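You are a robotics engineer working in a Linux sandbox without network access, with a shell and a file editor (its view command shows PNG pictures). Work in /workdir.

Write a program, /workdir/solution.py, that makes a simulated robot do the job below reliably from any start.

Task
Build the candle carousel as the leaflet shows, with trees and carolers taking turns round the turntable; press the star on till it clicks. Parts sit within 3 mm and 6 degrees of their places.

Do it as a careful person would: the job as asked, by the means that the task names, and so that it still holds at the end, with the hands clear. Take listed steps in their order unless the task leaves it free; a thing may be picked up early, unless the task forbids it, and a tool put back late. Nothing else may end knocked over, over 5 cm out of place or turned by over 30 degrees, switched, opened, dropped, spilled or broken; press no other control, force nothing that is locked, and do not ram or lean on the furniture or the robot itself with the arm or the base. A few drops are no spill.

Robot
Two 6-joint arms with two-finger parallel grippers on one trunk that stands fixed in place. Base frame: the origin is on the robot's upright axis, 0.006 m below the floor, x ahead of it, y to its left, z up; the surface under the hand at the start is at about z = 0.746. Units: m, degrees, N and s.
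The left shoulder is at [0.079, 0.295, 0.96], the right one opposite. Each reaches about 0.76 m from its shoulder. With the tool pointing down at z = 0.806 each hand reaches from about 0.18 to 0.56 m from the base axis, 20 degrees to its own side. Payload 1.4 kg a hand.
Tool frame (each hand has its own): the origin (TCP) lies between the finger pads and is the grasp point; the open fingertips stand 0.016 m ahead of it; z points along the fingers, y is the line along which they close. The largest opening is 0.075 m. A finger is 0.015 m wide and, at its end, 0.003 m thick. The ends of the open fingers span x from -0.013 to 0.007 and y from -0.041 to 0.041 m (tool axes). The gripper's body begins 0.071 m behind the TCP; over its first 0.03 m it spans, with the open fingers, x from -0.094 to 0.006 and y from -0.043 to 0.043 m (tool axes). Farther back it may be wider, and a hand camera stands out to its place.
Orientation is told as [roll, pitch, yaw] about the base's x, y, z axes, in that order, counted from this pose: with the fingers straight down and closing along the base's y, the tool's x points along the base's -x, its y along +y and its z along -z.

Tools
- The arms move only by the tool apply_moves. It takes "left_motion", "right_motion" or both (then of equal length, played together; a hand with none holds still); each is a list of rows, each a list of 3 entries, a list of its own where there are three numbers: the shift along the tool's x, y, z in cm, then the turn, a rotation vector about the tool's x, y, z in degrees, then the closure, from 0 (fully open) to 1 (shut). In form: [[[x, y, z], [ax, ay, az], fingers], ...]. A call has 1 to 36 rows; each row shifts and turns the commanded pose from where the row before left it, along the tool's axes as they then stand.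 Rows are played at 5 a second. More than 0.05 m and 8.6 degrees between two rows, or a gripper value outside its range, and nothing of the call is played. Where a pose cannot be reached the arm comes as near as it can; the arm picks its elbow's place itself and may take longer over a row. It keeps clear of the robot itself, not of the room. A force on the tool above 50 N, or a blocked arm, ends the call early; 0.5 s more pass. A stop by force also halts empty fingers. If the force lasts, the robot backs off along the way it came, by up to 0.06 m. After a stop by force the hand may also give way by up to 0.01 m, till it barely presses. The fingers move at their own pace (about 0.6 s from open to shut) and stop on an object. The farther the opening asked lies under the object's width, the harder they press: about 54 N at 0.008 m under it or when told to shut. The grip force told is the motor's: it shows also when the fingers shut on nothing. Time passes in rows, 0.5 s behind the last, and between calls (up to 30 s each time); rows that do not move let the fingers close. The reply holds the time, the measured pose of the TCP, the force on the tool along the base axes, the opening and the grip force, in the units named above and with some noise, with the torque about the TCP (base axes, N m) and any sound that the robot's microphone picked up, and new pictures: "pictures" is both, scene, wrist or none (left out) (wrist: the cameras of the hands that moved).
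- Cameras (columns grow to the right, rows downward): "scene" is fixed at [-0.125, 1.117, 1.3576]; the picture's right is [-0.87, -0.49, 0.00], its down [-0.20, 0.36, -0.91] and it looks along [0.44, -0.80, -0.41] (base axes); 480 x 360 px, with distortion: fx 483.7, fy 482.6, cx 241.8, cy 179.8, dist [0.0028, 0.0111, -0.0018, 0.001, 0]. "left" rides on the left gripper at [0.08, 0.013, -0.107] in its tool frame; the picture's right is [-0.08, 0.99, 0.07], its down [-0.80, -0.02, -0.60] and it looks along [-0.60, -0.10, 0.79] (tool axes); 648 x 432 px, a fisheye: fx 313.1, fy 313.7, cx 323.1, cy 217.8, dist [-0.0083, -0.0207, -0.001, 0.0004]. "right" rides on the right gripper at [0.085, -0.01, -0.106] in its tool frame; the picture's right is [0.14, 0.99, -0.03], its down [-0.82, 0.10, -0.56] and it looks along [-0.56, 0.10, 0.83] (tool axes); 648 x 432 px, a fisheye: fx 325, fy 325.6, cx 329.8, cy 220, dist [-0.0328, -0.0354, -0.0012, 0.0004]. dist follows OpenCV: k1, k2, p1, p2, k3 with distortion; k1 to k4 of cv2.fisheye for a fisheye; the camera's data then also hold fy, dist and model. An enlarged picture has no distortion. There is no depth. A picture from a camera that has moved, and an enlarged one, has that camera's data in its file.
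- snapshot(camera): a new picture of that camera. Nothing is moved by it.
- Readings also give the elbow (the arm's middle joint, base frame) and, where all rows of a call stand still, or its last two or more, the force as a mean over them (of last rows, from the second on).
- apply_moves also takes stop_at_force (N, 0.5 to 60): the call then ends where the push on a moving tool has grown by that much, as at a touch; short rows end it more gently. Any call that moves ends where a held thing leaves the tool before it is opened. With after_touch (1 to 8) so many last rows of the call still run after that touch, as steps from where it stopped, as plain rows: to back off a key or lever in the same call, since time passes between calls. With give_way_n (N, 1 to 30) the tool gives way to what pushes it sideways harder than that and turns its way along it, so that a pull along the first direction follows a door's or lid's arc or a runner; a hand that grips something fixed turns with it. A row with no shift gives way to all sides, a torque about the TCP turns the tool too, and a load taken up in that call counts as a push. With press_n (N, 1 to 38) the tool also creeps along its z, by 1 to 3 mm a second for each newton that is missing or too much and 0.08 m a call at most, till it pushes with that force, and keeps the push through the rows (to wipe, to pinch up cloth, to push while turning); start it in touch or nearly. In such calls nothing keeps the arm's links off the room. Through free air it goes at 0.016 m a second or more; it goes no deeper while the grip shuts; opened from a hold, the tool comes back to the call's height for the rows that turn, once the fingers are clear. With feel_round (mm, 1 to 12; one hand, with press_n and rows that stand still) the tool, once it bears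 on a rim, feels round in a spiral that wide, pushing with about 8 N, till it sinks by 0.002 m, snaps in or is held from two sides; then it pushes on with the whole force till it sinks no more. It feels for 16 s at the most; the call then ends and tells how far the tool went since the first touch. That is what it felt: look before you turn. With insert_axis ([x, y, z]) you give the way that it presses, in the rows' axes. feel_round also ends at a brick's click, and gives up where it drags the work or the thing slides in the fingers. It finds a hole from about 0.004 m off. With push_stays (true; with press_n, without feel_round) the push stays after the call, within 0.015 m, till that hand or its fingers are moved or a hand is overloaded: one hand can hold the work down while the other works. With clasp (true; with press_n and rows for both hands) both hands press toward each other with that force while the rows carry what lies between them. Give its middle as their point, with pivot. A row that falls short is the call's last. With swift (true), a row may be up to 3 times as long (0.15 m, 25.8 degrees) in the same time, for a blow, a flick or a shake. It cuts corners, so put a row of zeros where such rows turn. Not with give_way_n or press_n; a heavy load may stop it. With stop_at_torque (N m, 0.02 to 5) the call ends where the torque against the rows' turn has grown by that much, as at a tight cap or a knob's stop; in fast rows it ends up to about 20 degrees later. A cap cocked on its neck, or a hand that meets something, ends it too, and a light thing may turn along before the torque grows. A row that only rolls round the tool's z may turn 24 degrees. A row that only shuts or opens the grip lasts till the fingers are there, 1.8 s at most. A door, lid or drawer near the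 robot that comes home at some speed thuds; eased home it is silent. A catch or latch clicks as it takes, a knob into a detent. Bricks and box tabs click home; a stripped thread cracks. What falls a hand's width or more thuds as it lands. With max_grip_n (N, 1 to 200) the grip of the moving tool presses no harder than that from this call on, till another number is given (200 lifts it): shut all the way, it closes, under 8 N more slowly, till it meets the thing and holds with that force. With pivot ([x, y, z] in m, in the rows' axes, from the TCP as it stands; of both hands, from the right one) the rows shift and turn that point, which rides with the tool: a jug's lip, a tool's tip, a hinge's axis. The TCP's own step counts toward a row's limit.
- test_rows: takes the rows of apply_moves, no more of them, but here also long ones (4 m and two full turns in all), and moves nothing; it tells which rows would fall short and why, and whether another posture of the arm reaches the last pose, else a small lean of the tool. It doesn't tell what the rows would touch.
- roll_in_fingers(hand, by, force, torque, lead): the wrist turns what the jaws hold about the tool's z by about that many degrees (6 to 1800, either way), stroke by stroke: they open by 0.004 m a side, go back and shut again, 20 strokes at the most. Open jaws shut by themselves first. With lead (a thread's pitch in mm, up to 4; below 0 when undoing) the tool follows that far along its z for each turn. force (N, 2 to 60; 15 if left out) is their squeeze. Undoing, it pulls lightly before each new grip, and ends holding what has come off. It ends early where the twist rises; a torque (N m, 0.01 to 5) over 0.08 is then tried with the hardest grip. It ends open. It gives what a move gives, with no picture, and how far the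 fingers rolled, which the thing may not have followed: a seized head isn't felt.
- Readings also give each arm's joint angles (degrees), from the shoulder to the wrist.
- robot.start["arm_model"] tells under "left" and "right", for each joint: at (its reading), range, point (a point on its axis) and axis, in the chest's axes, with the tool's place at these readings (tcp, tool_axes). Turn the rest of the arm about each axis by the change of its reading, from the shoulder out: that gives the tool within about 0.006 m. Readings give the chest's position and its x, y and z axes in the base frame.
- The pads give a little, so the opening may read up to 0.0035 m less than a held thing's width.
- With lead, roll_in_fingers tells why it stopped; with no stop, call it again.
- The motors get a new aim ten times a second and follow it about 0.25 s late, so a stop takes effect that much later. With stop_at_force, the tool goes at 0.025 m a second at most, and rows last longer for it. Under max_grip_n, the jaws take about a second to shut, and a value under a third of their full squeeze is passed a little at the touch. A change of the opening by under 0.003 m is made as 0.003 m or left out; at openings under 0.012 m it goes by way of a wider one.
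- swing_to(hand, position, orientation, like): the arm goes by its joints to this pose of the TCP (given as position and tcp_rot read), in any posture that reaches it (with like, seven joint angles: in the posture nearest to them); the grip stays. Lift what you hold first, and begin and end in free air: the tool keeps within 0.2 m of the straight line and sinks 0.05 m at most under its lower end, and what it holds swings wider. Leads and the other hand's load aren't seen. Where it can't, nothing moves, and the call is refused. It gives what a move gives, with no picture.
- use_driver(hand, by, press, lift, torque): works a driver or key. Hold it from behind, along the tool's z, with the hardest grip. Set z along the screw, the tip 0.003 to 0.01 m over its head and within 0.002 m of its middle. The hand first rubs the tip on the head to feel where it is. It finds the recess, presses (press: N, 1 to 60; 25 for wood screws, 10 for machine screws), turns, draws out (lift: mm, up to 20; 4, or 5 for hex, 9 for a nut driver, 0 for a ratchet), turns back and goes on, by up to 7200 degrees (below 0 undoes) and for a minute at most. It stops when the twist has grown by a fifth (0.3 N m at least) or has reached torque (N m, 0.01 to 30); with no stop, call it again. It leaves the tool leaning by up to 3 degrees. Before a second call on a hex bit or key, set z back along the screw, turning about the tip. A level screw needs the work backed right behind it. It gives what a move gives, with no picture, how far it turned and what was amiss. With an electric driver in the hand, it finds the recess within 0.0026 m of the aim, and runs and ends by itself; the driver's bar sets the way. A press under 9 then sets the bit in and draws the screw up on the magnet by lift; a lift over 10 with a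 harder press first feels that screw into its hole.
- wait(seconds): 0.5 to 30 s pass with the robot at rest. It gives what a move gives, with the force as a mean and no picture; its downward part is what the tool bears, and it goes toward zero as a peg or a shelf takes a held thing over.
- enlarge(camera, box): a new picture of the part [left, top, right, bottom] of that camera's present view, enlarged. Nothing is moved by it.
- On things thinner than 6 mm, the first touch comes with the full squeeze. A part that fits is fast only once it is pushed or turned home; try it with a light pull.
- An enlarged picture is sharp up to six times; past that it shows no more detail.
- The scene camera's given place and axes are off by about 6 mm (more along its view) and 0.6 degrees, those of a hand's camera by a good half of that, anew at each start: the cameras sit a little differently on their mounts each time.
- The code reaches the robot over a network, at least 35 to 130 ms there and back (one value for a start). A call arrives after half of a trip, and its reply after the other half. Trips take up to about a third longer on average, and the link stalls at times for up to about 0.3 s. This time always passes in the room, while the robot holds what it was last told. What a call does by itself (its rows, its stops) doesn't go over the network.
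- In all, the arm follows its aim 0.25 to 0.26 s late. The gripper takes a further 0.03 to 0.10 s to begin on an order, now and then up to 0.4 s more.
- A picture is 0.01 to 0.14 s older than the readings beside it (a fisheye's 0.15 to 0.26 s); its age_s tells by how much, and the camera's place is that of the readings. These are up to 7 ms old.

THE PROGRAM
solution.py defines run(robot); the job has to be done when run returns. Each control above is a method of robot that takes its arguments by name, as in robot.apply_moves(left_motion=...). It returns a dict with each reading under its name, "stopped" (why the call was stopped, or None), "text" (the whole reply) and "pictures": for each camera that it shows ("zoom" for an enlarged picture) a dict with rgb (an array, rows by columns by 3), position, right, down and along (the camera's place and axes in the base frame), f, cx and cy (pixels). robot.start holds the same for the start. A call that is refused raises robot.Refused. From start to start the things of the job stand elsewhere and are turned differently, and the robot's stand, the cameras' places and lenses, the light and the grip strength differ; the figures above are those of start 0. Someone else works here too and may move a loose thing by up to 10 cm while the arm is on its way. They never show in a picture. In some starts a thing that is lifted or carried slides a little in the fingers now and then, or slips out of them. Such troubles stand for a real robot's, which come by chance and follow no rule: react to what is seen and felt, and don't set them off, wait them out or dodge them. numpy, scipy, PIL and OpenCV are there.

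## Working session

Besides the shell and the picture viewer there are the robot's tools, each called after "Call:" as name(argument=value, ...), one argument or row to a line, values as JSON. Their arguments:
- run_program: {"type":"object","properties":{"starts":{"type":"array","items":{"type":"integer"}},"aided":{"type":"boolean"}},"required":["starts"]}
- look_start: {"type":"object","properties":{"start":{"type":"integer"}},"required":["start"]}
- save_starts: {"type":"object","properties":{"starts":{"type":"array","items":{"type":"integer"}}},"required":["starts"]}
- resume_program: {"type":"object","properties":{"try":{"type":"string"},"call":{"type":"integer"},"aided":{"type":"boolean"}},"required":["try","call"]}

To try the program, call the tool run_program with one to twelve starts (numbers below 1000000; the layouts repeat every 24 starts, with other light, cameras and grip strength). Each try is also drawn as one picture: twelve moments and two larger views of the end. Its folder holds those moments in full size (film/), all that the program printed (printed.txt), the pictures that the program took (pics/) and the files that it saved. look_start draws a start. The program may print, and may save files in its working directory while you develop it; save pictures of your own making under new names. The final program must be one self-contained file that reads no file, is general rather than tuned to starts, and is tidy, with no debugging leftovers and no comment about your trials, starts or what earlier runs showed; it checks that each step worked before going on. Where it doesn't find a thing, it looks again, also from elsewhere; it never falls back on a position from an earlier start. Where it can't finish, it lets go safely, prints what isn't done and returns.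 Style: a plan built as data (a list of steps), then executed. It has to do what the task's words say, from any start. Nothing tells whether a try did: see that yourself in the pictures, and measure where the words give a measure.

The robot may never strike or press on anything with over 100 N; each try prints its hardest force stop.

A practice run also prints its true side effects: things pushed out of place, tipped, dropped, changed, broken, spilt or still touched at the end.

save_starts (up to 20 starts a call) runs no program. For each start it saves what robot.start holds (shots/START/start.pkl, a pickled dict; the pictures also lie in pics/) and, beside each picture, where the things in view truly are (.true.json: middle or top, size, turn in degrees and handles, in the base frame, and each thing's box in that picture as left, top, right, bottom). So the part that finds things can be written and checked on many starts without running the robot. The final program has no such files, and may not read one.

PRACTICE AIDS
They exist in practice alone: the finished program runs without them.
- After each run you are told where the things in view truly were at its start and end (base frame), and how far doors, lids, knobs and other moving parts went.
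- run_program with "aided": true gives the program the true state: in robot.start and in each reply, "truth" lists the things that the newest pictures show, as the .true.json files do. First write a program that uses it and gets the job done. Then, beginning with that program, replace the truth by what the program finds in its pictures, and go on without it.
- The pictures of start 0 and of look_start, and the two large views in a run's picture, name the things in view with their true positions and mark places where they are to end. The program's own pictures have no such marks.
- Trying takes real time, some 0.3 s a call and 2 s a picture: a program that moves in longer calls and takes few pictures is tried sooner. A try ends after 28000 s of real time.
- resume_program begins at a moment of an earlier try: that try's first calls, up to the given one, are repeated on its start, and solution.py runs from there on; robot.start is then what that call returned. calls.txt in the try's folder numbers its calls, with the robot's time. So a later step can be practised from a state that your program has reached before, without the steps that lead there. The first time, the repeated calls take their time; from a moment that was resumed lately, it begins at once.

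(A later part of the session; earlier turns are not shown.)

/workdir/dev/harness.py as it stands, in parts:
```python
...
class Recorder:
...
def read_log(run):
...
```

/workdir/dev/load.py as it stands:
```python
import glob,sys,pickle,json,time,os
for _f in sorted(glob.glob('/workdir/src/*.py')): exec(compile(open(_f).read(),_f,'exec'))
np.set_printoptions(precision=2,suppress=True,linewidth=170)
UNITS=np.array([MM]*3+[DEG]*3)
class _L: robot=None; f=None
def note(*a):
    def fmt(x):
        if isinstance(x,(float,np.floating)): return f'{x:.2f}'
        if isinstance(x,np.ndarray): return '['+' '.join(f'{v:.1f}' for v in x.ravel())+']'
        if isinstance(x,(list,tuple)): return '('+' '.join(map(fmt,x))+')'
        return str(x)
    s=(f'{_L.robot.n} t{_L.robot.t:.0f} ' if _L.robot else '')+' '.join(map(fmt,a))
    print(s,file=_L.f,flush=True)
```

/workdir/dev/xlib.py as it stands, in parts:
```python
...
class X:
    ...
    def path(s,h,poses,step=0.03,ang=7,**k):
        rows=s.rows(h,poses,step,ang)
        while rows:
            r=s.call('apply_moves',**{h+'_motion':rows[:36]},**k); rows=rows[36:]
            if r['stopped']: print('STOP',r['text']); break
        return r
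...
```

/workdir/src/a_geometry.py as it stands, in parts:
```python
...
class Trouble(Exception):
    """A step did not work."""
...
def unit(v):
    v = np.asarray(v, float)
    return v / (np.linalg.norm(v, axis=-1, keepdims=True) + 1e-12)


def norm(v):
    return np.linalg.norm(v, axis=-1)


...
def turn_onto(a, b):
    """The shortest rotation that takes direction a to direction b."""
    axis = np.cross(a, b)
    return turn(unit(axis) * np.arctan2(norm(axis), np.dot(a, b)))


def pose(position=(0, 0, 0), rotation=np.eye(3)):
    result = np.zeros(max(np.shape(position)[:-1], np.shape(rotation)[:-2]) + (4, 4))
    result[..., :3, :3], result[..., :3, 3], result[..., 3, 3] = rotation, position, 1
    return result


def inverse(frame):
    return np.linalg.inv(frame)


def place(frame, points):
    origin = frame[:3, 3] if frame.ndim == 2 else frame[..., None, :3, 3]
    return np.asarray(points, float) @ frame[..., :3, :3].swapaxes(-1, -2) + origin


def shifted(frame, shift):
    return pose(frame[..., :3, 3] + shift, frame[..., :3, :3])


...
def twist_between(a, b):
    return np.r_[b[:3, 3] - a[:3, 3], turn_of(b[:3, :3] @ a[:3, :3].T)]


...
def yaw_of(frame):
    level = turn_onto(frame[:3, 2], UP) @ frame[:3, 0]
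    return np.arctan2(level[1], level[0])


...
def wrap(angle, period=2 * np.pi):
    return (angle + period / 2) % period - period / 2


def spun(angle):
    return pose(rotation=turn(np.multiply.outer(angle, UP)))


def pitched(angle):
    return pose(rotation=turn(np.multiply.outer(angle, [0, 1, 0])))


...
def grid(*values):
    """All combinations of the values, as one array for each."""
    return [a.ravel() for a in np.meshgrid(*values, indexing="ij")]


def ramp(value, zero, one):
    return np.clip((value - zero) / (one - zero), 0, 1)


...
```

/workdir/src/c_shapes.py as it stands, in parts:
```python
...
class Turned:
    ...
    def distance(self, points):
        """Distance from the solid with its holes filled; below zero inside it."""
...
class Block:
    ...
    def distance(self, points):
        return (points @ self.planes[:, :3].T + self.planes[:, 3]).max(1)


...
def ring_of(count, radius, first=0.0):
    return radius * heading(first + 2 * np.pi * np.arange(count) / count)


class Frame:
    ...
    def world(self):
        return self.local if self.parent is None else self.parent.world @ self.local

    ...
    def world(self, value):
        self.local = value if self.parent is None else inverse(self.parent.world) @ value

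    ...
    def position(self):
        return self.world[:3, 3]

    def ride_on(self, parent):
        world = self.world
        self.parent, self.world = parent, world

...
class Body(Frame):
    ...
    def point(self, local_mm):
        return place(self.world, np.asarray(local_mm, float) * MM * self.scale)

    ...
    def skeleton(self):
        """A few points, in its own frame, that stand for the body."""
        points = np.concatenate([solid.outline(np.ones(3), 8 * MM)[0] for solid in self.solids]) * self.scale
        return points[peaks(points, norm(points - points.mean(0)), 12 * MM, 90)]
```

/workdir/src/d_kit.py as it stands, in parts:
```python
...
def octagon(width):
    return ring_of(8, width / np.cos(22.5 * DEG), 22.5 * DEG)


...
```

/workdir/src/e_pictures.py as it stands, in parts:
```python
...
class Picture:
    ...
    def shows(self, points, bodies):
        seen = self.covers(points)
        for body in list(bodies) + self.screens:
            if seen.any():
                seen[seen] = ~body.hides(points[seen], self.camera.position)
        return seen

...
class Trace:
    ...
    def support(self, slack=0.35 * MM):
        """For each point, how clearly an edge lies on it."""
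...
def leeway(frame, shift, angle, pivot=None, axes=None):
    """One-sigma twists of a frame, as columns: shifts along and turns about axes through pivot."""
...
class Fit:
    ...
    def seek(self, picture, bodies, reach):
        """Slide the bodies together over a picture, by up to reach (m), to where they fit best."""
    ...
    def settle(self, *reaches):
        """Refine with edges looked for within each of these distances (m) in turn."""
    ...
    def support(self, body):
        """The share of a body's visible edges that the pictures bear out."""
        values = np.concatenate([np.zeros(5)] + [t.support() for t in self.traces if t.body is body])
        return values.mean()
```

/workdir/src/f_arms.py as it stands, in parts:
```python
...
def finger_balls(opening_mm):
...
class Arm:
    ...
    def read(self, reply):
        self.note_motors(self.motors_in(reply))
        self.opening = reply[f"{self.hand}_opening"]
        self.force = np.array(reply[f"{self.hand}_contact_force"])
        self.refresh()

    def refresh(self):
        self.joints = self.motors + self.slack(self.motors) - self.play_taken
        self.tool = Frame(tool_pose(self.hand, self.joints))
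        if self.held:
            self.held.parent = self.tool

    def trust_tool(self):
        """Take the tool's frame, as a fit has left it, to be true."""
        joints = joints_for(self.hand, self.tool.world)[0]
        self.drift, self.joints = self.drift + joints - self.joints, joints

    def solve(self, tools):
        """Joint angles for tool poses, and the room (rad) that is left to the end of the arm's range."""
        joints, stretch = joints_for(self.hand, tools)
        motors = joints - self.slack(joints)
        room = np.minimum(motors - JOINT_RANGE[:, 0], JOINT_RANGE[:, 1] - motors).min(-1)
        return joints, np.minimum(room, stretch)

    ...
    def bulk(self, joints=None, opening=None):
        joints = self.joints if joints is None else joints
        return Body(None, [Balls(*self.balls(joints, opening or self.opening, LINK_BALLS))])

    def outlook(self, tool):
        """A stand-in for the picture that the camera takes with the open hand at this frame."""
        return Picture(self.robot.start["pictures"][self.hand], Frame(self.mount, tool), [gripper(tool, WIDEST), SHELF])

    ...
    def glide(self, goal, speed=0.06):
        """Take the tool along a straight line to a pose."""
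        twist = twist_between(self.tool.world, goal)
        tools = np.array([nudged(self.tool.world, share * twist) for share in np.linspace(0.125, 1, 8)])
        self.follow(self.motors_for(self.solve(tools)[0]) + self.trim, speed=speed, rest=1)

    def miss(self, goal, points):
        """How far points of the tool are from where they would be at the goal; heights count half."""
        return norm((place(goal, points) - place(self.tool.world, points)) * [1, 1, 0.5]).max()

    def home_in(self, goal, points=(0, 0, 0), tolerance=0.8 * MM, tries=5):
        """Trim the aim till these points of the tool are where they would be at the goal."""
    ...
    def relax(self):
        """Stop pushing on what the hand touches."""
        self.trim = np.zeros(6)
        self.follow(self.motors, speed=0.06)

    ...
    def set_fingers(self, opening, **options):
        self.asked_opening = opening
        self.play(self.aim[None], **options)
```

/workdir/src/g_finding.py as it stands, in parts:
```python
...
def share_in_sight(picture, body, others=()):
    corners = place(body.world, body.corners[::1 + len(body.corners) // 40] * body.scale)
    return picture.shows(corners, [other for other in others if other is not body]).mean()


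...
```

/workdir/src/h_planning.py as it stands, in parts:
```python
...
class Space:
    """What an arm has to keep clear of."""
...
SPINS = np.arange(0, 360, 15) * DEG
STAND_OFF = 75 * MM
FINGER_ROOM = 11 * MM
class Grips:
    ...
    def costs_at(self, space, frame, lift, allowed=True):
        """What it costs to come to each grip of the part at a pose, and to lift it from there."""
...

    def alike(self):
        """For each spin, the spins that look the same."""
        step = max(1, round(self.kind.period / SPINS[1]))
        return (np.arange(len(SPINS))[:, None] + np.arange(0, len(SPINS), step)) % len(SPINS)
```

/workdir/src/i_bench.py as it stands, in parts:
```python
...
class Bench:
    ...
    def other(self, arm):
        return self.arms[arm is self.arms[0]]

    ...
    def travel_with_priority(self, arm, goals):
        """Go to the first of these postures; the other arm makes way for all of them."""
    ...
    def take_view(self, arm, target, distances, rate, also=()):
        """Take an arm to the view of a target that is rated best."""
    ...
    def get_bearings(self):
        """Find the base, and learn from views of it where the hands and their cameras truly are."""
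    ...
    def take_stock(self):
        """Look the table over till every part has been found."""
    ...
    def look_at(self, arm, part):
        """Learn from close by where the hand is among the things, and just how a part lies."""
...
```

```bash
cd /workdir && cat > src/j_handling.py <<'E'


# ---------------------------------------------------------------- handling the parts

@dataclass(eq=False)
class Seat:
    """Where a part belongs: at a place (mm) on another one. gates: heights over it at which the part enters a hole."""
    kind: Kind
    on: Kind
    at: np.ndarray
    gates: tuple = ()


@dataclass
class Move:
    """A way to take a part somewhere: the tool's pose in the part's frame, and the part's pose at the end."""
    cost: float = np.inf
    arm: Arm = None
    part: Body = None
    grip: np.ndarray = None
    goal: np.ndarray = None
    width: float = 0.0


def cheapest(moves):
    return min(moves, key=lambda move: move.cost, default=Move())


def turned_like(frame, other, period):
    """The frame, spun by whole periods (by any angle if the period is 0) to be as like the other as it can."""
    spin = yaw_of(inverse(frame) @ other)
    return frame @ spun(spin - wrap(spin, period) if period else spin)


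def play_of(part):
    """The leeway of a part in its seat."""
    shift, lean = {TURNTABLE: (0.4, 1), SPINDLE: (0.6, 0.5), FAN: (0.8, 2), CROSS: (0.7, 0.4)}.get(part.kind, (0.5, 1))
    spin = 0 if not part.kind.period else 0.7 if part.kind is CROSS else 4
    return leeway(part, shift * MM, np.array([lean, lean, spin]) * DEG)


class Builder(Bench):
    """Picks up parts and puts them in their seats."""

    def __init__(self, robot):
        super().__init__(robot)
        self.seated = {}

    def bearer(self, seat):
        return next(thing for thing in self.built() if thing.kind is seat.on)

    def pose_of(self, seat):
        return pose(self.bearer(seat).point(seat.at), self.base.world[:3, :3])

    def plan_move(self, arm, part, goal, rise=35 * MM, spacing=None, near=None, grips=None):
        """The best way for an arm to take a part to a pose, or to one spun from it by a multiple of spacing."""
        grips = grips or grips_for(part.kind, self.scale)
        space, alike = self.space(arm, [part], alone=True), spins_apart(spacing or part.kind.period)
        there = grips.costs_at(space, goal, rise)[:, alike]
        costs = grips.costs + there.min(2)
        costs = costs + grips.costs_at(space, part.world, 40 * MM, np.isfinite(costs))
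        if near is not None:
            costs += 1.5 * np.minimum(np.abs((part.world @ grips.tools - near)[..., :3, :3]).max((-1, -2)), 0.6)
        style, spin = np.unravel_index(costs.argmin(), costs.shape)
        goal = goal @ spun(SPINS[alike[spin, there[style, spin].argmin()]] - SPINS[spin])
        return Move(costs[style, spin], arm, part, grips.tools[style, spin], goal, grips.width)

    def approach(self, move, replan):
        """Bring the open hand round a part, looking on the way; gives the move as it is then."""
        arm, part, back = move.arm, move.part, pose(-STAND_OFF * UP)
        for _ in range(3):
            tool = part.world @ move.grip
            arm.asked_opening = min(WIDEST, move.width + FINGER_ROOM + max(0, 2 * self.room(arm, part, tool @ back, move) - 12 * MM))
            self.travel_with_priority(arm, arm.solve(np.array([tool @ back, tool]))[0])
            self.look_at(arm, part)
            move = replan(tool)
            if move.cost == np.inf:
                raise Trouble(f"there is no room to grip the {part.kind.name}")
            if norm(twist_between(tool, part.world @ move.grip)[3:]) < 20 * DEG:
                break
        else:
            raise Trouble(f"no grip on the {part.kind.name} stays good")
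        tool = part.world @ move.grip
        room = min(self.room(arm, part, tool @ pose(-depth * UP), move) for depth in np.arange(0, 50, 8) * MM)
        arm.asked_opening = move.width + FINGER_ROOM + np.clip(room - 5 * MM, -3 * MM, 12 * MM)
        for depth, tolerance in ((48 * MM, 1.5 * MM), (14 * MM, 1.5 * MM), (0, MM)):
            arm.glide(tool @ pose(-depth * UP))
            first = twist_between(arm.tool.world, tool @ pose(-depth * UP))
            arm.home_in(tool @ pose(-depth * UP), tolerance=tolerance, tries=3)
            note(" approach", first / UNITS, twist_between(arm.tool.world, tool @ pose(-depth * UP)) / UNITS, "room", room / MM)
        return move

    def room(self, arm, part, tool, move):
        """How far the fingers stay from the other parts."""
        balls = finger_balls(round((move.width + FINGER_ROOM) / MM))
        others = [thing for thing in self.things if thing is not part]
        return Space(arm, 0, others).gaps(place(tool, balls[:, :3]), balls[:, 3])

    def close_on(self, move):
        arm, part = move.arm, move.part
        arm.set_fingers(max(move.width - 12 * MM, 0))
        note(" closed", arm.opening / MM, "of", move.width / MM)
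        if not -6 * MM < arm.opening - move.width < 5 * MM or arm.opening < 1.5 * MM:
            self.let_go(arm, move.width)
            raise Trouble(f"the fingers missed the {part.kind.name}")
        part.ride_on(arm.tool)
        arm.held, axis = part, part.local[:3, 2]
        held_at = place(part.local, UP * (axis @ -part.local[:3, 3]))
        squared = pose(held_at * [1, 0, 1], turn_onto(axis, unit(axis * [1, 0, 1])))
        part.local = squared @ pose(-held_at) @ part.local

    def let_go(self, arm, width):
        """Open the fingers a little and draw them back."""
        arm.relax()
        if arm.held:
            arm.held.ride_on(None)
            arm.held = None
        arm.set_fingers(width + FINGER_ROOM)
        arm.glide(arm.tool.world @ pose(-STAND_OFF * UP), 0.08)

    def tool_for(self, arm, goal):
        return goal @ inverse(arm.held.local)

    def pick_up(self, move, goal, **options):
        move = self.approach(move, lambda near: self.plan_move(move.arm, move.part, goal, near=near, **options))
        self.close_on(move)
        move.arm.glide(shifted(move.arm.tool.world, 42 * MM * UP), 0.07)
        return move

    def watch(self, worker, goal):
        """Have the other hand's camera look from aside at what the worker holds, and at its goal."""
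        def rate(outlook, _):
            way, own = outlook.camera.position - middle, place(worker.tool.world, worker.mount[:3, 3]) - middle
            crossing = abs(np.cross(unit(way * [1, 1, 0]), unit(own * [1, 1, 0]))[2])
            seen = np.split(outlook.shows(np.concatenate(groups), blockers), np.cumsum([len(g) for g in groups[:-1]]))
            return (np.dot([3, 3, 3], [each.mean() for each in seen]) + 1.5 * crossing - 4 * norm(way)
                    - 2 * abs(unit(way)[2] - 0.55))

        part, tool = worker.held, self.tool_for(worker, goal)
        middle = (part.position + goal[:3, 3] + self.base.position) / 3 + 15 * MM * UP
        groups = [np.r_[part.position + ring_of(5, 0.01), goal[:3, 3] + part.kind.depth * MM * UP + ring_of(5, 0.01)],
                  place(part.world, part.skeleton()[:20]), self.base.point(np.r_[SOCKETS, CUPS, octagon(100)] + 33 * UP)]
        blockers = [thing for thing in self.things if thing.kind in KIT and thing is not part] + [worker.bulk()]
        ahead = [worker.bulk(joints, WIDEST) for joints in worker.solve(np.array([tool, tool @ pose(-STAND_OFF * UP)]))[0]]
        with suppress(NoWay):
            self.take_view(self.other(worker), middle, (0.21, 0.27, 0.34), rate, ahead)

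    def sight_build(self, part):
        """Pictures of a part at the build from both hands, whose places are learnt from them."""
        built, pictures = [thing for thing in self.built() if thing is not part or part is self.base], []
        for arm in self.arms:
            if share_in_sight(arm.outlook(arm.tool), self.base) > 0.1:
                points = np.r_[place(part.world, part.corners * part.scale), self.base.point(ring_of(8, 95) + 20 * UP)]
                pictures.append(self.picture(arm, points))
        if not pictures:
            raise Trouble("the base is out of sight")
        before = [arm.tool.world for arm in self.arms]
        loose = {picture.camera.parent: leeway(picture.camera.parent, 3 * MM, 0.7 * DEG) for picture in pictures}
        fit = Fit(pictures, built, {**loose, **{thing: play_of(thing) for thing in built[1:]}}, self.things)
        for picture in pictures:
            fit.seek(picture, built, 14 * MM)
        fit.settle(4 * MM, 3 * MM, 2 * MM, 1.2 * MM, 0.8 * MM)
        note("  build", len(pictures), fit.support(self.base), [twist_between(b, a.tool.world) / UNITS for a, b in zip(self.arms, before)])
        if fit.support(self.base) < 0.35:
            for arm in self.arms:
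                arm.refresh()
            raise Trouble("the base is not where it was")
        for arm in self.arms:
            arm.trust_tool()
        return pictures

    def sight_load(self, arm):
        """See how the held part sits in the fingers and over the build."""
        part = arm.held
        pictures, trials, was = self.sight_build(part), [], part.local
        pictures.sort(key=lambda picture: picture.camera.parent is not arm.tool)
        for slip, reach in [(0, 6 * MM)] + [(angle, 16 * MM) for angle in (0, -8, 8, -17, 17, -28, 28)]:
            part.local = pitched(slip * DEG) @ was
            twists = leeway(part, (reach / 2, 0.6 * MM, reach / 2), (DEG, 4 * DEG, DEG), arm.tool.position, arm.tool.world[:3, :3])
            if part.kind.period:
                twists = np.c_[twists, leeway(part, 0, (0, 0, 4 * DEG))]
            fit = Fit(pictures, [part], {part: twists}, self.things)
            for picture in pictures:
                fit.seek(picture, [part], reach)
            fit.settle(4 * MM, 3 * MM, 2 * MM, 1.4 * MM, MM, 0.7 * MM)
            trials.append((fit.support(part), part.local))
            if trials[-1][0] > 0.5:
                break
        support, part.local = max(trials, key=lambda trial: trial[0])
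        note("  load", [t[0] for t in trials], twist_between(was, part.local) / UNITS)
        if support < 0.3:
            part.local = was
            raise Trouble(f"the {part.kind.name} is not seen in the fingers")

    def key_points(self, part):
        """Points of a held part, in the tool's frame, that have to be in the right place."""
        radius = {CROSS: 50, BASE: 40}.get(part.kind, 12 * bool(part.kind.period))
        return place(part.local, np.r_[ring_of(4, radius), [30 * UP]] * MM)

    def bring(self, arm, goal, tolerance=0.8 * MM, tries=5, speed=0.05):
        """Take the held part straight to a pose."""
        arm.glide(self.tool_for(arm, goal), speed)
        first = twist_between(arm.held.world, goal)
        arm.home_in(self.tool_for(arm, goal), self.key_points(arm.held), tolerance, tries)
        note(" bring", first / UNITS, twist_between(arm.held.world, goal) / UNITS, arm.force)

    def insert(self, move, seat):
        """Carry the held part over its seat, line it up by sight, and lower it till it is home."""
        def over(height):
            return pose(self.pose_of(seat)[:3, 3] + height * MM * self.scale * UP, move.goal[:3, :3])

        arm, part, gates = move.arm, move.part, seat.gates or (seat.kind.depth,)
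        tools = self.tool_for(arm, np.array([over(gates[0] + 22), over(0)]))
        self.travel_with_priority(arm, arm.solve(tools)[0])
        self.watch(arm, over(0))
        self.sight_load(arm)
        for gate in gates:
            for _ in range(4):
                self.bring(arm, over(gate + 4))
                self.sight_load(arm)
                note(" lined up", twist_between(part.world, over(gate + 4)) / UNITS)
                if arm.miss(self.tool_for(arm, over(gate + 4)), self.key_points(part)) < 1.3 * MM:
                    break
        self.bring(arm, over(-2), 1.5 * MM, 2, 0.03)
        self.sight_load(arm)
        note(" home", twist_between(part.world, over(0)) / UNITS)
        if part.position[2] - over(0)[2, 3] > (gates[-1] - 3) * MM:
            self.bring(arm, over(gates[0] + 22), 3 * MM)
            raise Trouble(f"the {part.kind.name} did not go in")
        self.let_go(arm, move.width)

    def check_seat(self, seat, part):
        """See that a part that has been let go sits in its place."""
        part.world = turned_like(self.pose_of(seat), part.world, 0)
        pictures = self.sight_build(part)
        fit = Fit(pictures, [part], {part: leeway(part, 3 * MM, np.array([3, 3, 4 * bool(part.kind.period)]) * DEG)}, self.things)
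        for picture in pictures:
            fit.seek(picture, [part], 8 * MM)
        fit.settle(3 * MM, 2 * MM, 1.4 * MM, MM, 0.7 * MM)
        off = twist_between(turned_like(self.pose_of(seat), part.world, min(part.kind.period, 45 * DEG)), part.world)
        note("SEATED", part.kind.name, off / UNITS, fit.support(part), "at", self.base.own(part.position) / MM)
        if fit.support(part) < 0.25 or norm(off[:2]) > 3 * MM:
            raise Trouble(f"the {part.kind.name} does not sit in its place")
        part.ride_on(self.bearer(seat))
        self.seated[seat] = part

    def fill(self, seats):
        """Put a part in each of these seats, the far ones first."""
        while empty := [seat for seat in seats if seat not in self.seated]:
            for seat in sorted(empty, key=lambda each: -norm(self.pose_of(each)[:3, 3] - SHOULDER["left"])):
                goal = self.pose_of(seat)
                options = dict(rise=(max(seat.gates, default=14) + 22) * MM, spacing=45 * DEG * (seat.kind is STAR))
                move = cheapest(self.plan_move(arm, part, goal, **options)
                                for arm in self.arms for part in self.loose() if part.kind is seat.kind)
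                if move.cost < np.inf:
                    break
            else:
                raise Trouble(f"no hand can take the {empty[0].kind.name} to its place")
            checkpoint(self)
            note("MOVE", seat.kind.name, seat.at, move.arm.hand, move.cost, "tilt", np.arccos(-move.grip[2, 2]) / DEG)
            move = self.pick_up(move, goal, **options)
            self.insert(move, seat)
            self.check_seat(seat, move.part)

    def handy_place(self):
        """The free place for the base that is best for both hands to work at."""
        spots = place(self.base.world, np.c_[tuple(grid(np.arange(-17, 1) * 0.01, np.arange(-12, 13) * 0.005, [0]))])
        left, right = (norm((spots - SHOULDER[hand])[:, :2]) for hand in HANDS)
        costs = np.maximum(np.minimum(left, right), 0.43) + 0.5 * np.maximum(left, 0.47)
        parts = np.concatenate([place(thing.world, thing.skeleton()) for thing in self.things[1:]])
        for points, weight in ((self.boards, 0.001), (parts, 0.03)):
            points = np.c_[points[:, :2], np.full(len(points), self.table + 5 * MM)]
            for k, shift in enumerate(spots - self.base.position):
                gaps = self.base.solids[0].distance(self.base.own(points - shift))
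                costs[k] += weight * (ramp(gaps, 22 * MM, 0) ** 2).sum()
        shifts = spots - self.base.position
        return shifts[np.argmin(costs + 0.1 * norm(shifts) + 0.02 * (norm(shifts) > MM))]

    def set_out_base(self, _):
        """Lift the base by its bearing to where both hands reach all of it."""
        shift = self.handy_place()
        note("BASE", self.base.position * 1000, shift / MM)
        if norm(shift) < MM:
            return
        checkpoint(self)
        goal = shifted(self.base.world, shift)
        move = cheapest(self.plan_move(arm, self.base, goal, spacing=360 * DEG) for arm in self.arms)
        if move.cost == np.inf:
            raise Trouble("no hand can take the base")
        arm = move.arm
        note("MOVE base", arm.hand, move.cost, "tilt", np.arccos(-move.grip[2, 2]) / DEG)
        move = self.approach(move, lambda near: self.plan_move(arm, self.base, goal, spacing=360 * DEG, near=near))
        start = self.base.world
        self.close_on(move)
        self.bring(arm, shifted(start, 15 * MM * UP), 2 * MM)
        self.bring(arm, shifted(goal, 15 * MM * UP), 2 * MM, speed=0.07)
        self.bring(arm, shifted(goal, -3 * MM * UP), 2 * MM, 3)
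        self.let_go(arm, move.width)
        self.base.world = pose((*self.base.position[:2], self.table)) @ spun(yaw_of(self.base.world))
        picture = self.picture(arm, self.base.point(octagon(110)))
        fit = Fit([picture], [self.base], {self.base: leeway(self.base, (8 * MM, 8 * MM, 0), (0, 0, 3 * DEG)), arm.tool: leeway(arm.tool, 2 * MM, 0.5 * DEG)})
        fit.seek(picture, [self.base], 20 * MM).settle(6 * MM, 4 * MM, 3 * MM, 2 * MM, MM)
        arm.trust_tool()
        note("BASE at", twist_between(goal, self.base.world) / UNITS, fit.support(self.base))
E
cat > src/k_plan.py <<'E'


# ---------------------------------------------------------------- the plan

@dataclass
class Step:
    name: str
    action: callable
    seats: tuple = ()


PLAN = [
    Step("set out the base", Builder.set_out_base),
    Step("set the turntable in the bearing", Builder.fill, [Seat(TURNTABLE, BASE, 18 * UP)]),
    Step("put carolers and trees on the pegs in turns", Builder.fill,
         [Seat(kind, TURNTABLE, peg + 18 * UP) for kind, peg in zip((CAROLER, TREE) * 2, PEGS)]),
    Step("stand the pillars in the sockets", Builder.fill, [Seat(PILLAR, BASE, at + 17 * UP) for at in SOCKETS]),
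    Step("lay the cross on the pillars", Builder.fill, [Seat(CROSS, BASE, 131.5 * UP)]),
    Step("lower the spindle through the cross", Builder.fill, [Seat(SPINDLE, BASE, 40 * UP, gates=(115.2, 20))]),
    Step("stand the candles in the cups", Builder.fill, [Seat(CANDLE, BASE, at + 17.8 * UP) for at in CUPS]),
    Step("put the fan on the spindle", Builder.fill, [Seat(FAN, SPINDLE, 141.8 * UP)]),
    Step("put the star on the fan", Builder.fill, [Seat(STAR, FAN, 32 * UP)]),
]
E
python - <<'E'
s=open('/workdir/src/h_planning.py').read()
s=s[:s.index('\n    def alike(self)')]+'''

grips_for = lru_cache(None)(Grips)


def spins_apart(spacing):
    """For each spin, the spins that differ from it by a multiple of spacing; 0 stands for any."""
    step = max(1, round(spacing / SPINS[1]))
    return (np.arange(len(SPINS))[:, None] + np.arange(0, len(SPINS), step)) % len(SPINS)
'''
open('/workdir/src/h_planning.py','w').write(s)
E
cat >> dev/load.py <<'E'
import io,traceback
def _fixed():
    d={k.name:k for k in list(KIT)+[BASE,RACK]}; d['SHELF']=SHELF
    for k in list(KIT)+[BASE,RACK]: d[k.name+'.solids']=k.solids
    for i,st in enumerate(PLAN):
        for j,s in enumerate(st.seats): d.setdefault(f'seat.{s.kind.name}.{j}',s)
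    return d
def checkpoint(B):
    if _L.f is None: return
    ids={id(v):k for k,v in _fixed().items()}; ids[id(_L.robot)]='robot'
    class P(pickle.Pickler):
        def persistent_id(s,o): return ids.get(id(o))
    with open(f'ck_{_L.robot.n}.pkl','wb') as f: P(f).dump(B)
def restore(run,n,robot):
    d=_fixed(); d['robot']=robot
    class P(pickle.Unpickler):
        def persistent_load(s,k): return d[k]
    return P(open(f'/workdir/runs/{run}/ck_{n}.pkl','rb')).load()
def begin(robot):
    from harness import Recorder
    _L.robot=Recorder(robot); _L.f=open('notes.txt','w'); return _L.robot
E
cat > solution.py <<'E'
import os; os.environ['OPENBLAS_NUM_THREADS']='1'
import sys; sys.path.insert(0,'/workdir/dev')
from load import *
def run(robot):
    robot=begin(robot); B=Builder(robot)
    try:
        B.get_bearings(); checkpoint(B); B.take_stock()
        for step in PLAN: step.action(B,step.seats)
    except Exception: note(traceback.format_exc())
    checkpoint(B)
E
python -c "import solution"
```

```text
(no output)
```

Call:
run_program(
  starts=[2],
)

```text
start 2: the program ran to its end; ended at 140 s after 69 calls; force stops 0; side effects: none; picture: runs/015_start2/film.png
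truly, at the start (base frame, m): carousel base middle [0.48, 0.016, 0.762], turned -73.0 degrees; carousel turntable middle [0.403, -0.316, 0.774], turned 157.0 degrees; green fir tree middle [0.364, 0.381, 0.773], turned -19.0 degrees; red caroler middle [0.358, 0.212, 0.776], turned 89.0 degrees; green fir tree middle [0.231, 0.156, 0.773], turned -95.0 degrees; red caroler middle [0.325, 0.297, 0.776], turned 120.0 degrees; carousel pillar middle [0.428, 0.345, 0.812], turned -127.0 degrees; carousel candle middle [0.396, 0.327, 0.785], turned 148.0 degrees; carousel pillar middle [0.443, 0.266, 0.812], turned 19.0 degrees; carousel candle middle [0.406, 0.274, 0.785], turned -164.0 degrees; carousel pillar middle [0.47, 0.232, 0.812], turned 46.0 degrees; carousel candle middle [0.416, 0.221, 0.785], turned 100.0 degrees; carousel pillar middle [0.48, 0.179, 0.812], turned -79.0 degrees; carousel candle middle [0.426, 0.169, 0.785], turned -79.0 degrees; carousel cross middle [0.41, -0.192, 0.764], turned 84.0 degrees; carousel spindle middle [0.285, 0.297, 0.825], turned 173.0 degrees
truly, at the end (base frame, m): carousel base middle [0.437, 0.011, 0.762], turned -77.0 degrees; carousel turntable middle [0.403, -0.316, 0.774], turned 157.0 degrees; green fir tree middle [0.364, 0.381, 0.773], turned -19.0 degrees; red caroler middle [0.358, 0.212, 0.776], turned 89.0 degrees; green fir tree middle [0.231, 0.156, 0.773], turned -95.0 degrees; red caroler middle [0.325, 0.297, 0.776], turned 120.0 degrees; carousel pillar middle [0.428, 0.345, 0.812], turned -127.0 degrees; carousel candle middle [0.396, 0.327, 0.785], turned 148.0 degrees; carousel candle middle [0.406, 0.274, 0.785], turned -164.0 degrees; carousel candle middle [0.416, 0.221, 0.785], turned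 100.0 degrees; carousel pillar middle [0.48, 0.179, 0.812], turned -79.0 degrees; carousel candle middle [0.426, 0.169, 0.785], turned -79.0 degrees; carousel cross middle [0.41, -0.192, 0.764], turned 84.0 degrees; carousel spindle middle [0.285, 0.297, 0.825], turned 173.0 degrees; carousel fan middle [0.549, -0.254, 0.78], turned -88.0 degrees; gold star middle [0.293, 0.213, 0.76], turned 17.0 degrees
```

```bash
cd /workdir; cat runs/015_start2/notes.txt | cut -c1-200
```

```text
43 t68 stock 6 ((pillar 0.78) (star 0.72)) 2
47 t101 stock 8 ((candle 0.84) (star 0.71)) 0
47 t101 BASE [486.5 19.8 742.4] [-112.4 -9.4 0.0]
47 t101 MOVE base left 1.12 tilt 24.00
50 t118 look base tool [0.5 1.0 -0.8 0.2 -0.3 0.1] part [0.3 0.3 0.2 0.1 -0.1 0.1] 0.82
54 t123  approach [2.6 -1.5 -0.6 -0.2 -0.1 -0.3] [-0.2 1.2 -0.8 0.2 0.1 0.0] room 40.00
57 t127  approach [0.2 -1.8 -0.8 0.1 -0.0 0.0] [-1.2 -0.0 0.3 0.1 0.1 0.1] room 40.00
61 t131  approach [-0.9 -0.6 -0.4 0.0 -0.1 0.2] [-0.5 0.4 0.4 -0.0 0.2 -0.2] room 40.00
62 t132  closed 22.90 of 23.91
68 t138  bring [5.2 -3.2 14.4 -0.8 -1.2 -0.0] [0.5 0.1 0.2 -0.0 0.0 0.0] [0.8 -0.1 -4.1]
69 t140 Traceback (most recent call last):
  File "solution.py", line 8, in run
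    for step in PLAN: step.action(B,step.seats)
                      ~~~~~~~~~~~^^^^^^^^^^^^^^
  File "/workdir/src/j_handling.py", line 296, in set_out_base
    self.bring(arm, shifted(goal, 15 * MM * UP), 2 * MM, speed=0.07)
    ~~~~~~~~~~^^^^^^^^^^^^^^^^^^^^^^^^^^^^^^^^^^^^^^^^^^^^^^^^^^^^^^
  File "/workdir/src/j_handling.py", line 202, in bring
    arm.glide(self.tool_for(arm, goal), speed)
    ~~~~~~~~~^^^^^^^^^^^^^^^^^^^^^^^^^^^^^^^^^
  File "/workdir/src/f_arms.py", line 198, in glide
    self.follow(self.motors_for(self.solve(tools)[0]) + self.trim, speed=speed, rest=1)
    ~~~~~~~~~~~^^^^^^^^^^^^^^^^^^^^^^^^^^^^^^^^^^^^^^^^^^^^^^^^^^^^^^^^^^^^^^^^^^^^^^^^
  File "/workdir/src/f_arms.py", line 185, in follow
    self.play(np.array(aims[1:] + aims[-1:] * rest))
    ~~~~~~~~~^^^^^^^^^^^^^^^^^^^^^^^^^^^^^^^^^^^^^^^
  File "/workdir/src/f_arms.py", line 170, in play
    raise Trouble(f"the {self.hand} arm was stopped: {reply['stopped']}")
load.Trouble: the left arm was stopped: stopped in row 7 (left hand): the held thing left the tool; the commanded pose is now the measured one
```

View /workdir/runs/015_start2/film.png

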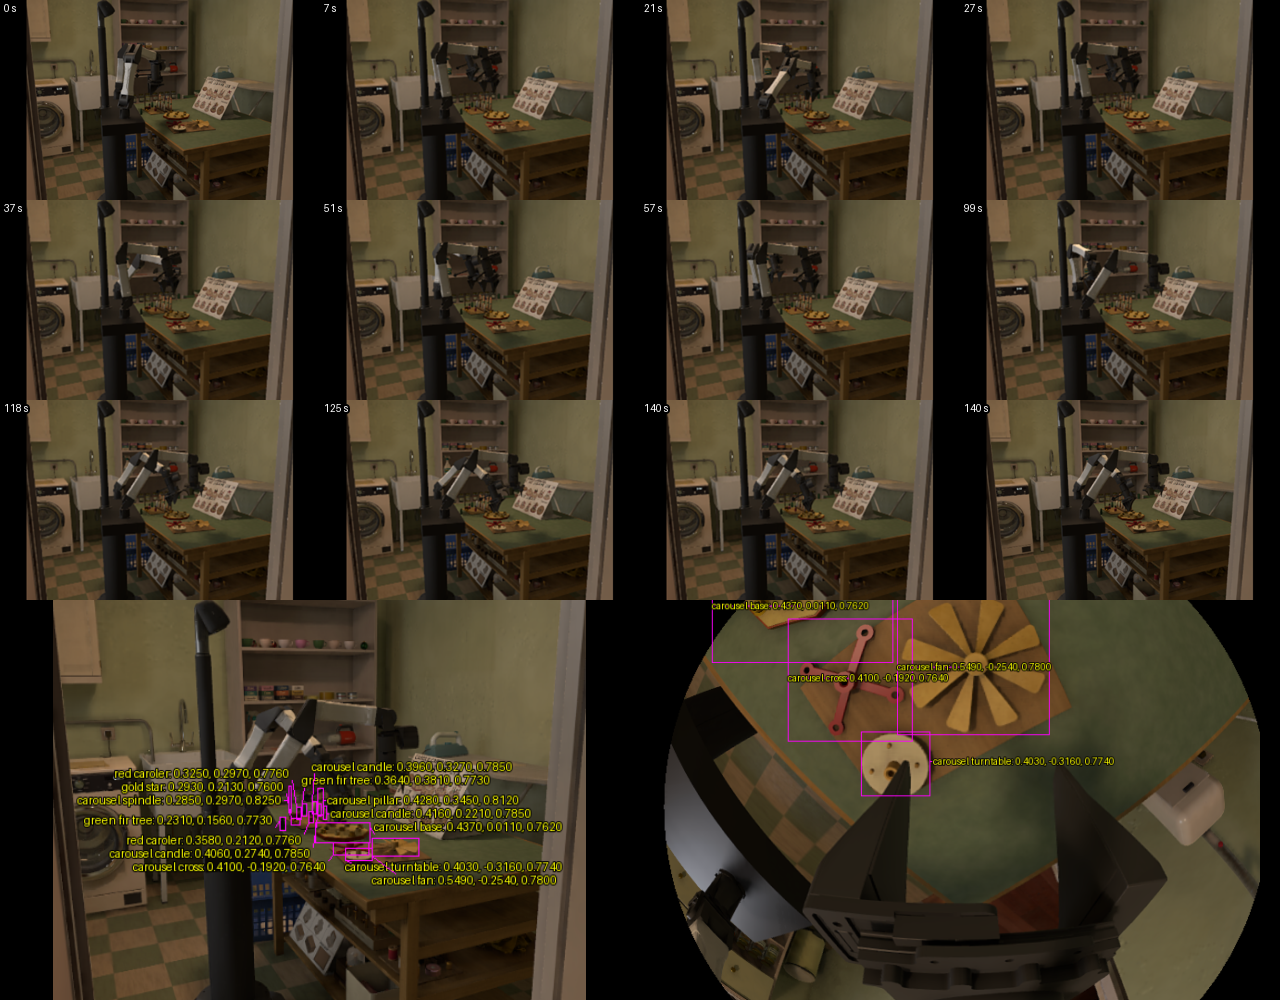

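```bash
cd /workdir/dev && cat > calls.py <<'E'
from viz import *
L=read_log(sys.argv[1])
for i in range(int(sys.argv[2]),min(int(sys.argv[3])+1,len(L))):
    n,k,r,w,c=L[i]
    if isinstance(r,str) or 'left_position' not in r: print(i,n,k.get('camera'),r if isinstance(r,str) else ''); continue
    h='left' if 'left_motion' in k or k.get('hand')=='left' else 'right'
    print(i,n[:5],h,len(k.get(h+'_motion',[])),r['time'],np.array(r[h+'_position'])*1000,r[h+'_tcp_rot'],'F',r[h+'_contact_force'],r[h+'_opening'],r[h+'_grip_force'],r['stopped'] or '',{a:b for a,b in r.items() if not a.startswith(('left','right','chest')) and a not in('time','text','stopped','truth','pictures')} or '')
E
python calls.py 015 61 69; tail -3 ../runs/015_start2/calls.txt | cut -c1-300; python - <<'E'
from harness import *
L=read_log('015'); print([(i,round(L[i][3]-L[0][3]),round(L[i][4]-L[0][4])) for i in (10,30,43,47,50,69)])
E
```

```text
61 apply left 2 131.2 [476.7  20.4 781.7] [-2.6, -23.9, -40.7] F [-0.2, -0.4, 3.0] 0.0471 0.1  
62 apply left 1 132.1 [476.7  20.1 781.9] [-2.8, -23.9, -40.7] F [0.5, 0.8, 2.0] 0.0229 55.7  
63 apply left 4 133.5 [472.4  23.2 782.7] [-3.0, -22.4, -40.5] F [-0.3, 0.8, -0.7] 0.0229 55.8  
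64 apply left 2 134.5 [468.5  25.4 783.8] [-3.0, -21.5, -40.4] F [3.3, -2.8, -4.3] 0.0226 56.0  
65 apply left 2 135.5 [471.2  24.1 790.2] [-2.9, -22.1, -40.7] F [0.3, 0.8, -3.6] 0.0226 55.9  
66 apply left 2 136.5 [473.6  22.5 793.9] [-2.7, -23.0, -40.8] F [1.6, -0.3, -4.6] 0.0226 56.0  
67 apply left 2 137.4 [474.7  22.  794.5] [-2.8, -23.2, -40.8] F [0.0, 0.7, -4.2] 0.0226 56.3  
68 apply left 2 138.4 [476.5  20.8 796.7] [-2.8, -23.9, -40.7] F [0.8, -0.1, -4.1] 0.0226 55.8  
69 apply left 11 140.3 [411.7   3.3 811.8] [-3.0, -27.1, -40.9] F [1.4, -1.9, -1.1] 0.012 0.1 stopped in row 7 (left hand): the held thing left the tool; the commanded pose is now the measured one {'stopped in row 7 (left hand)': 'the held thing left the tool; the commanded pose is now the measured one'}
67 137.4 s apply_moves
68 138.4 s apply_moves
69 140.3 s apply_moves
[(10, 9, 0), (30, 53, 9), (43, 73, 10), (47, 119, 36), (50, 145, 49), (69, 168, 50)]
```

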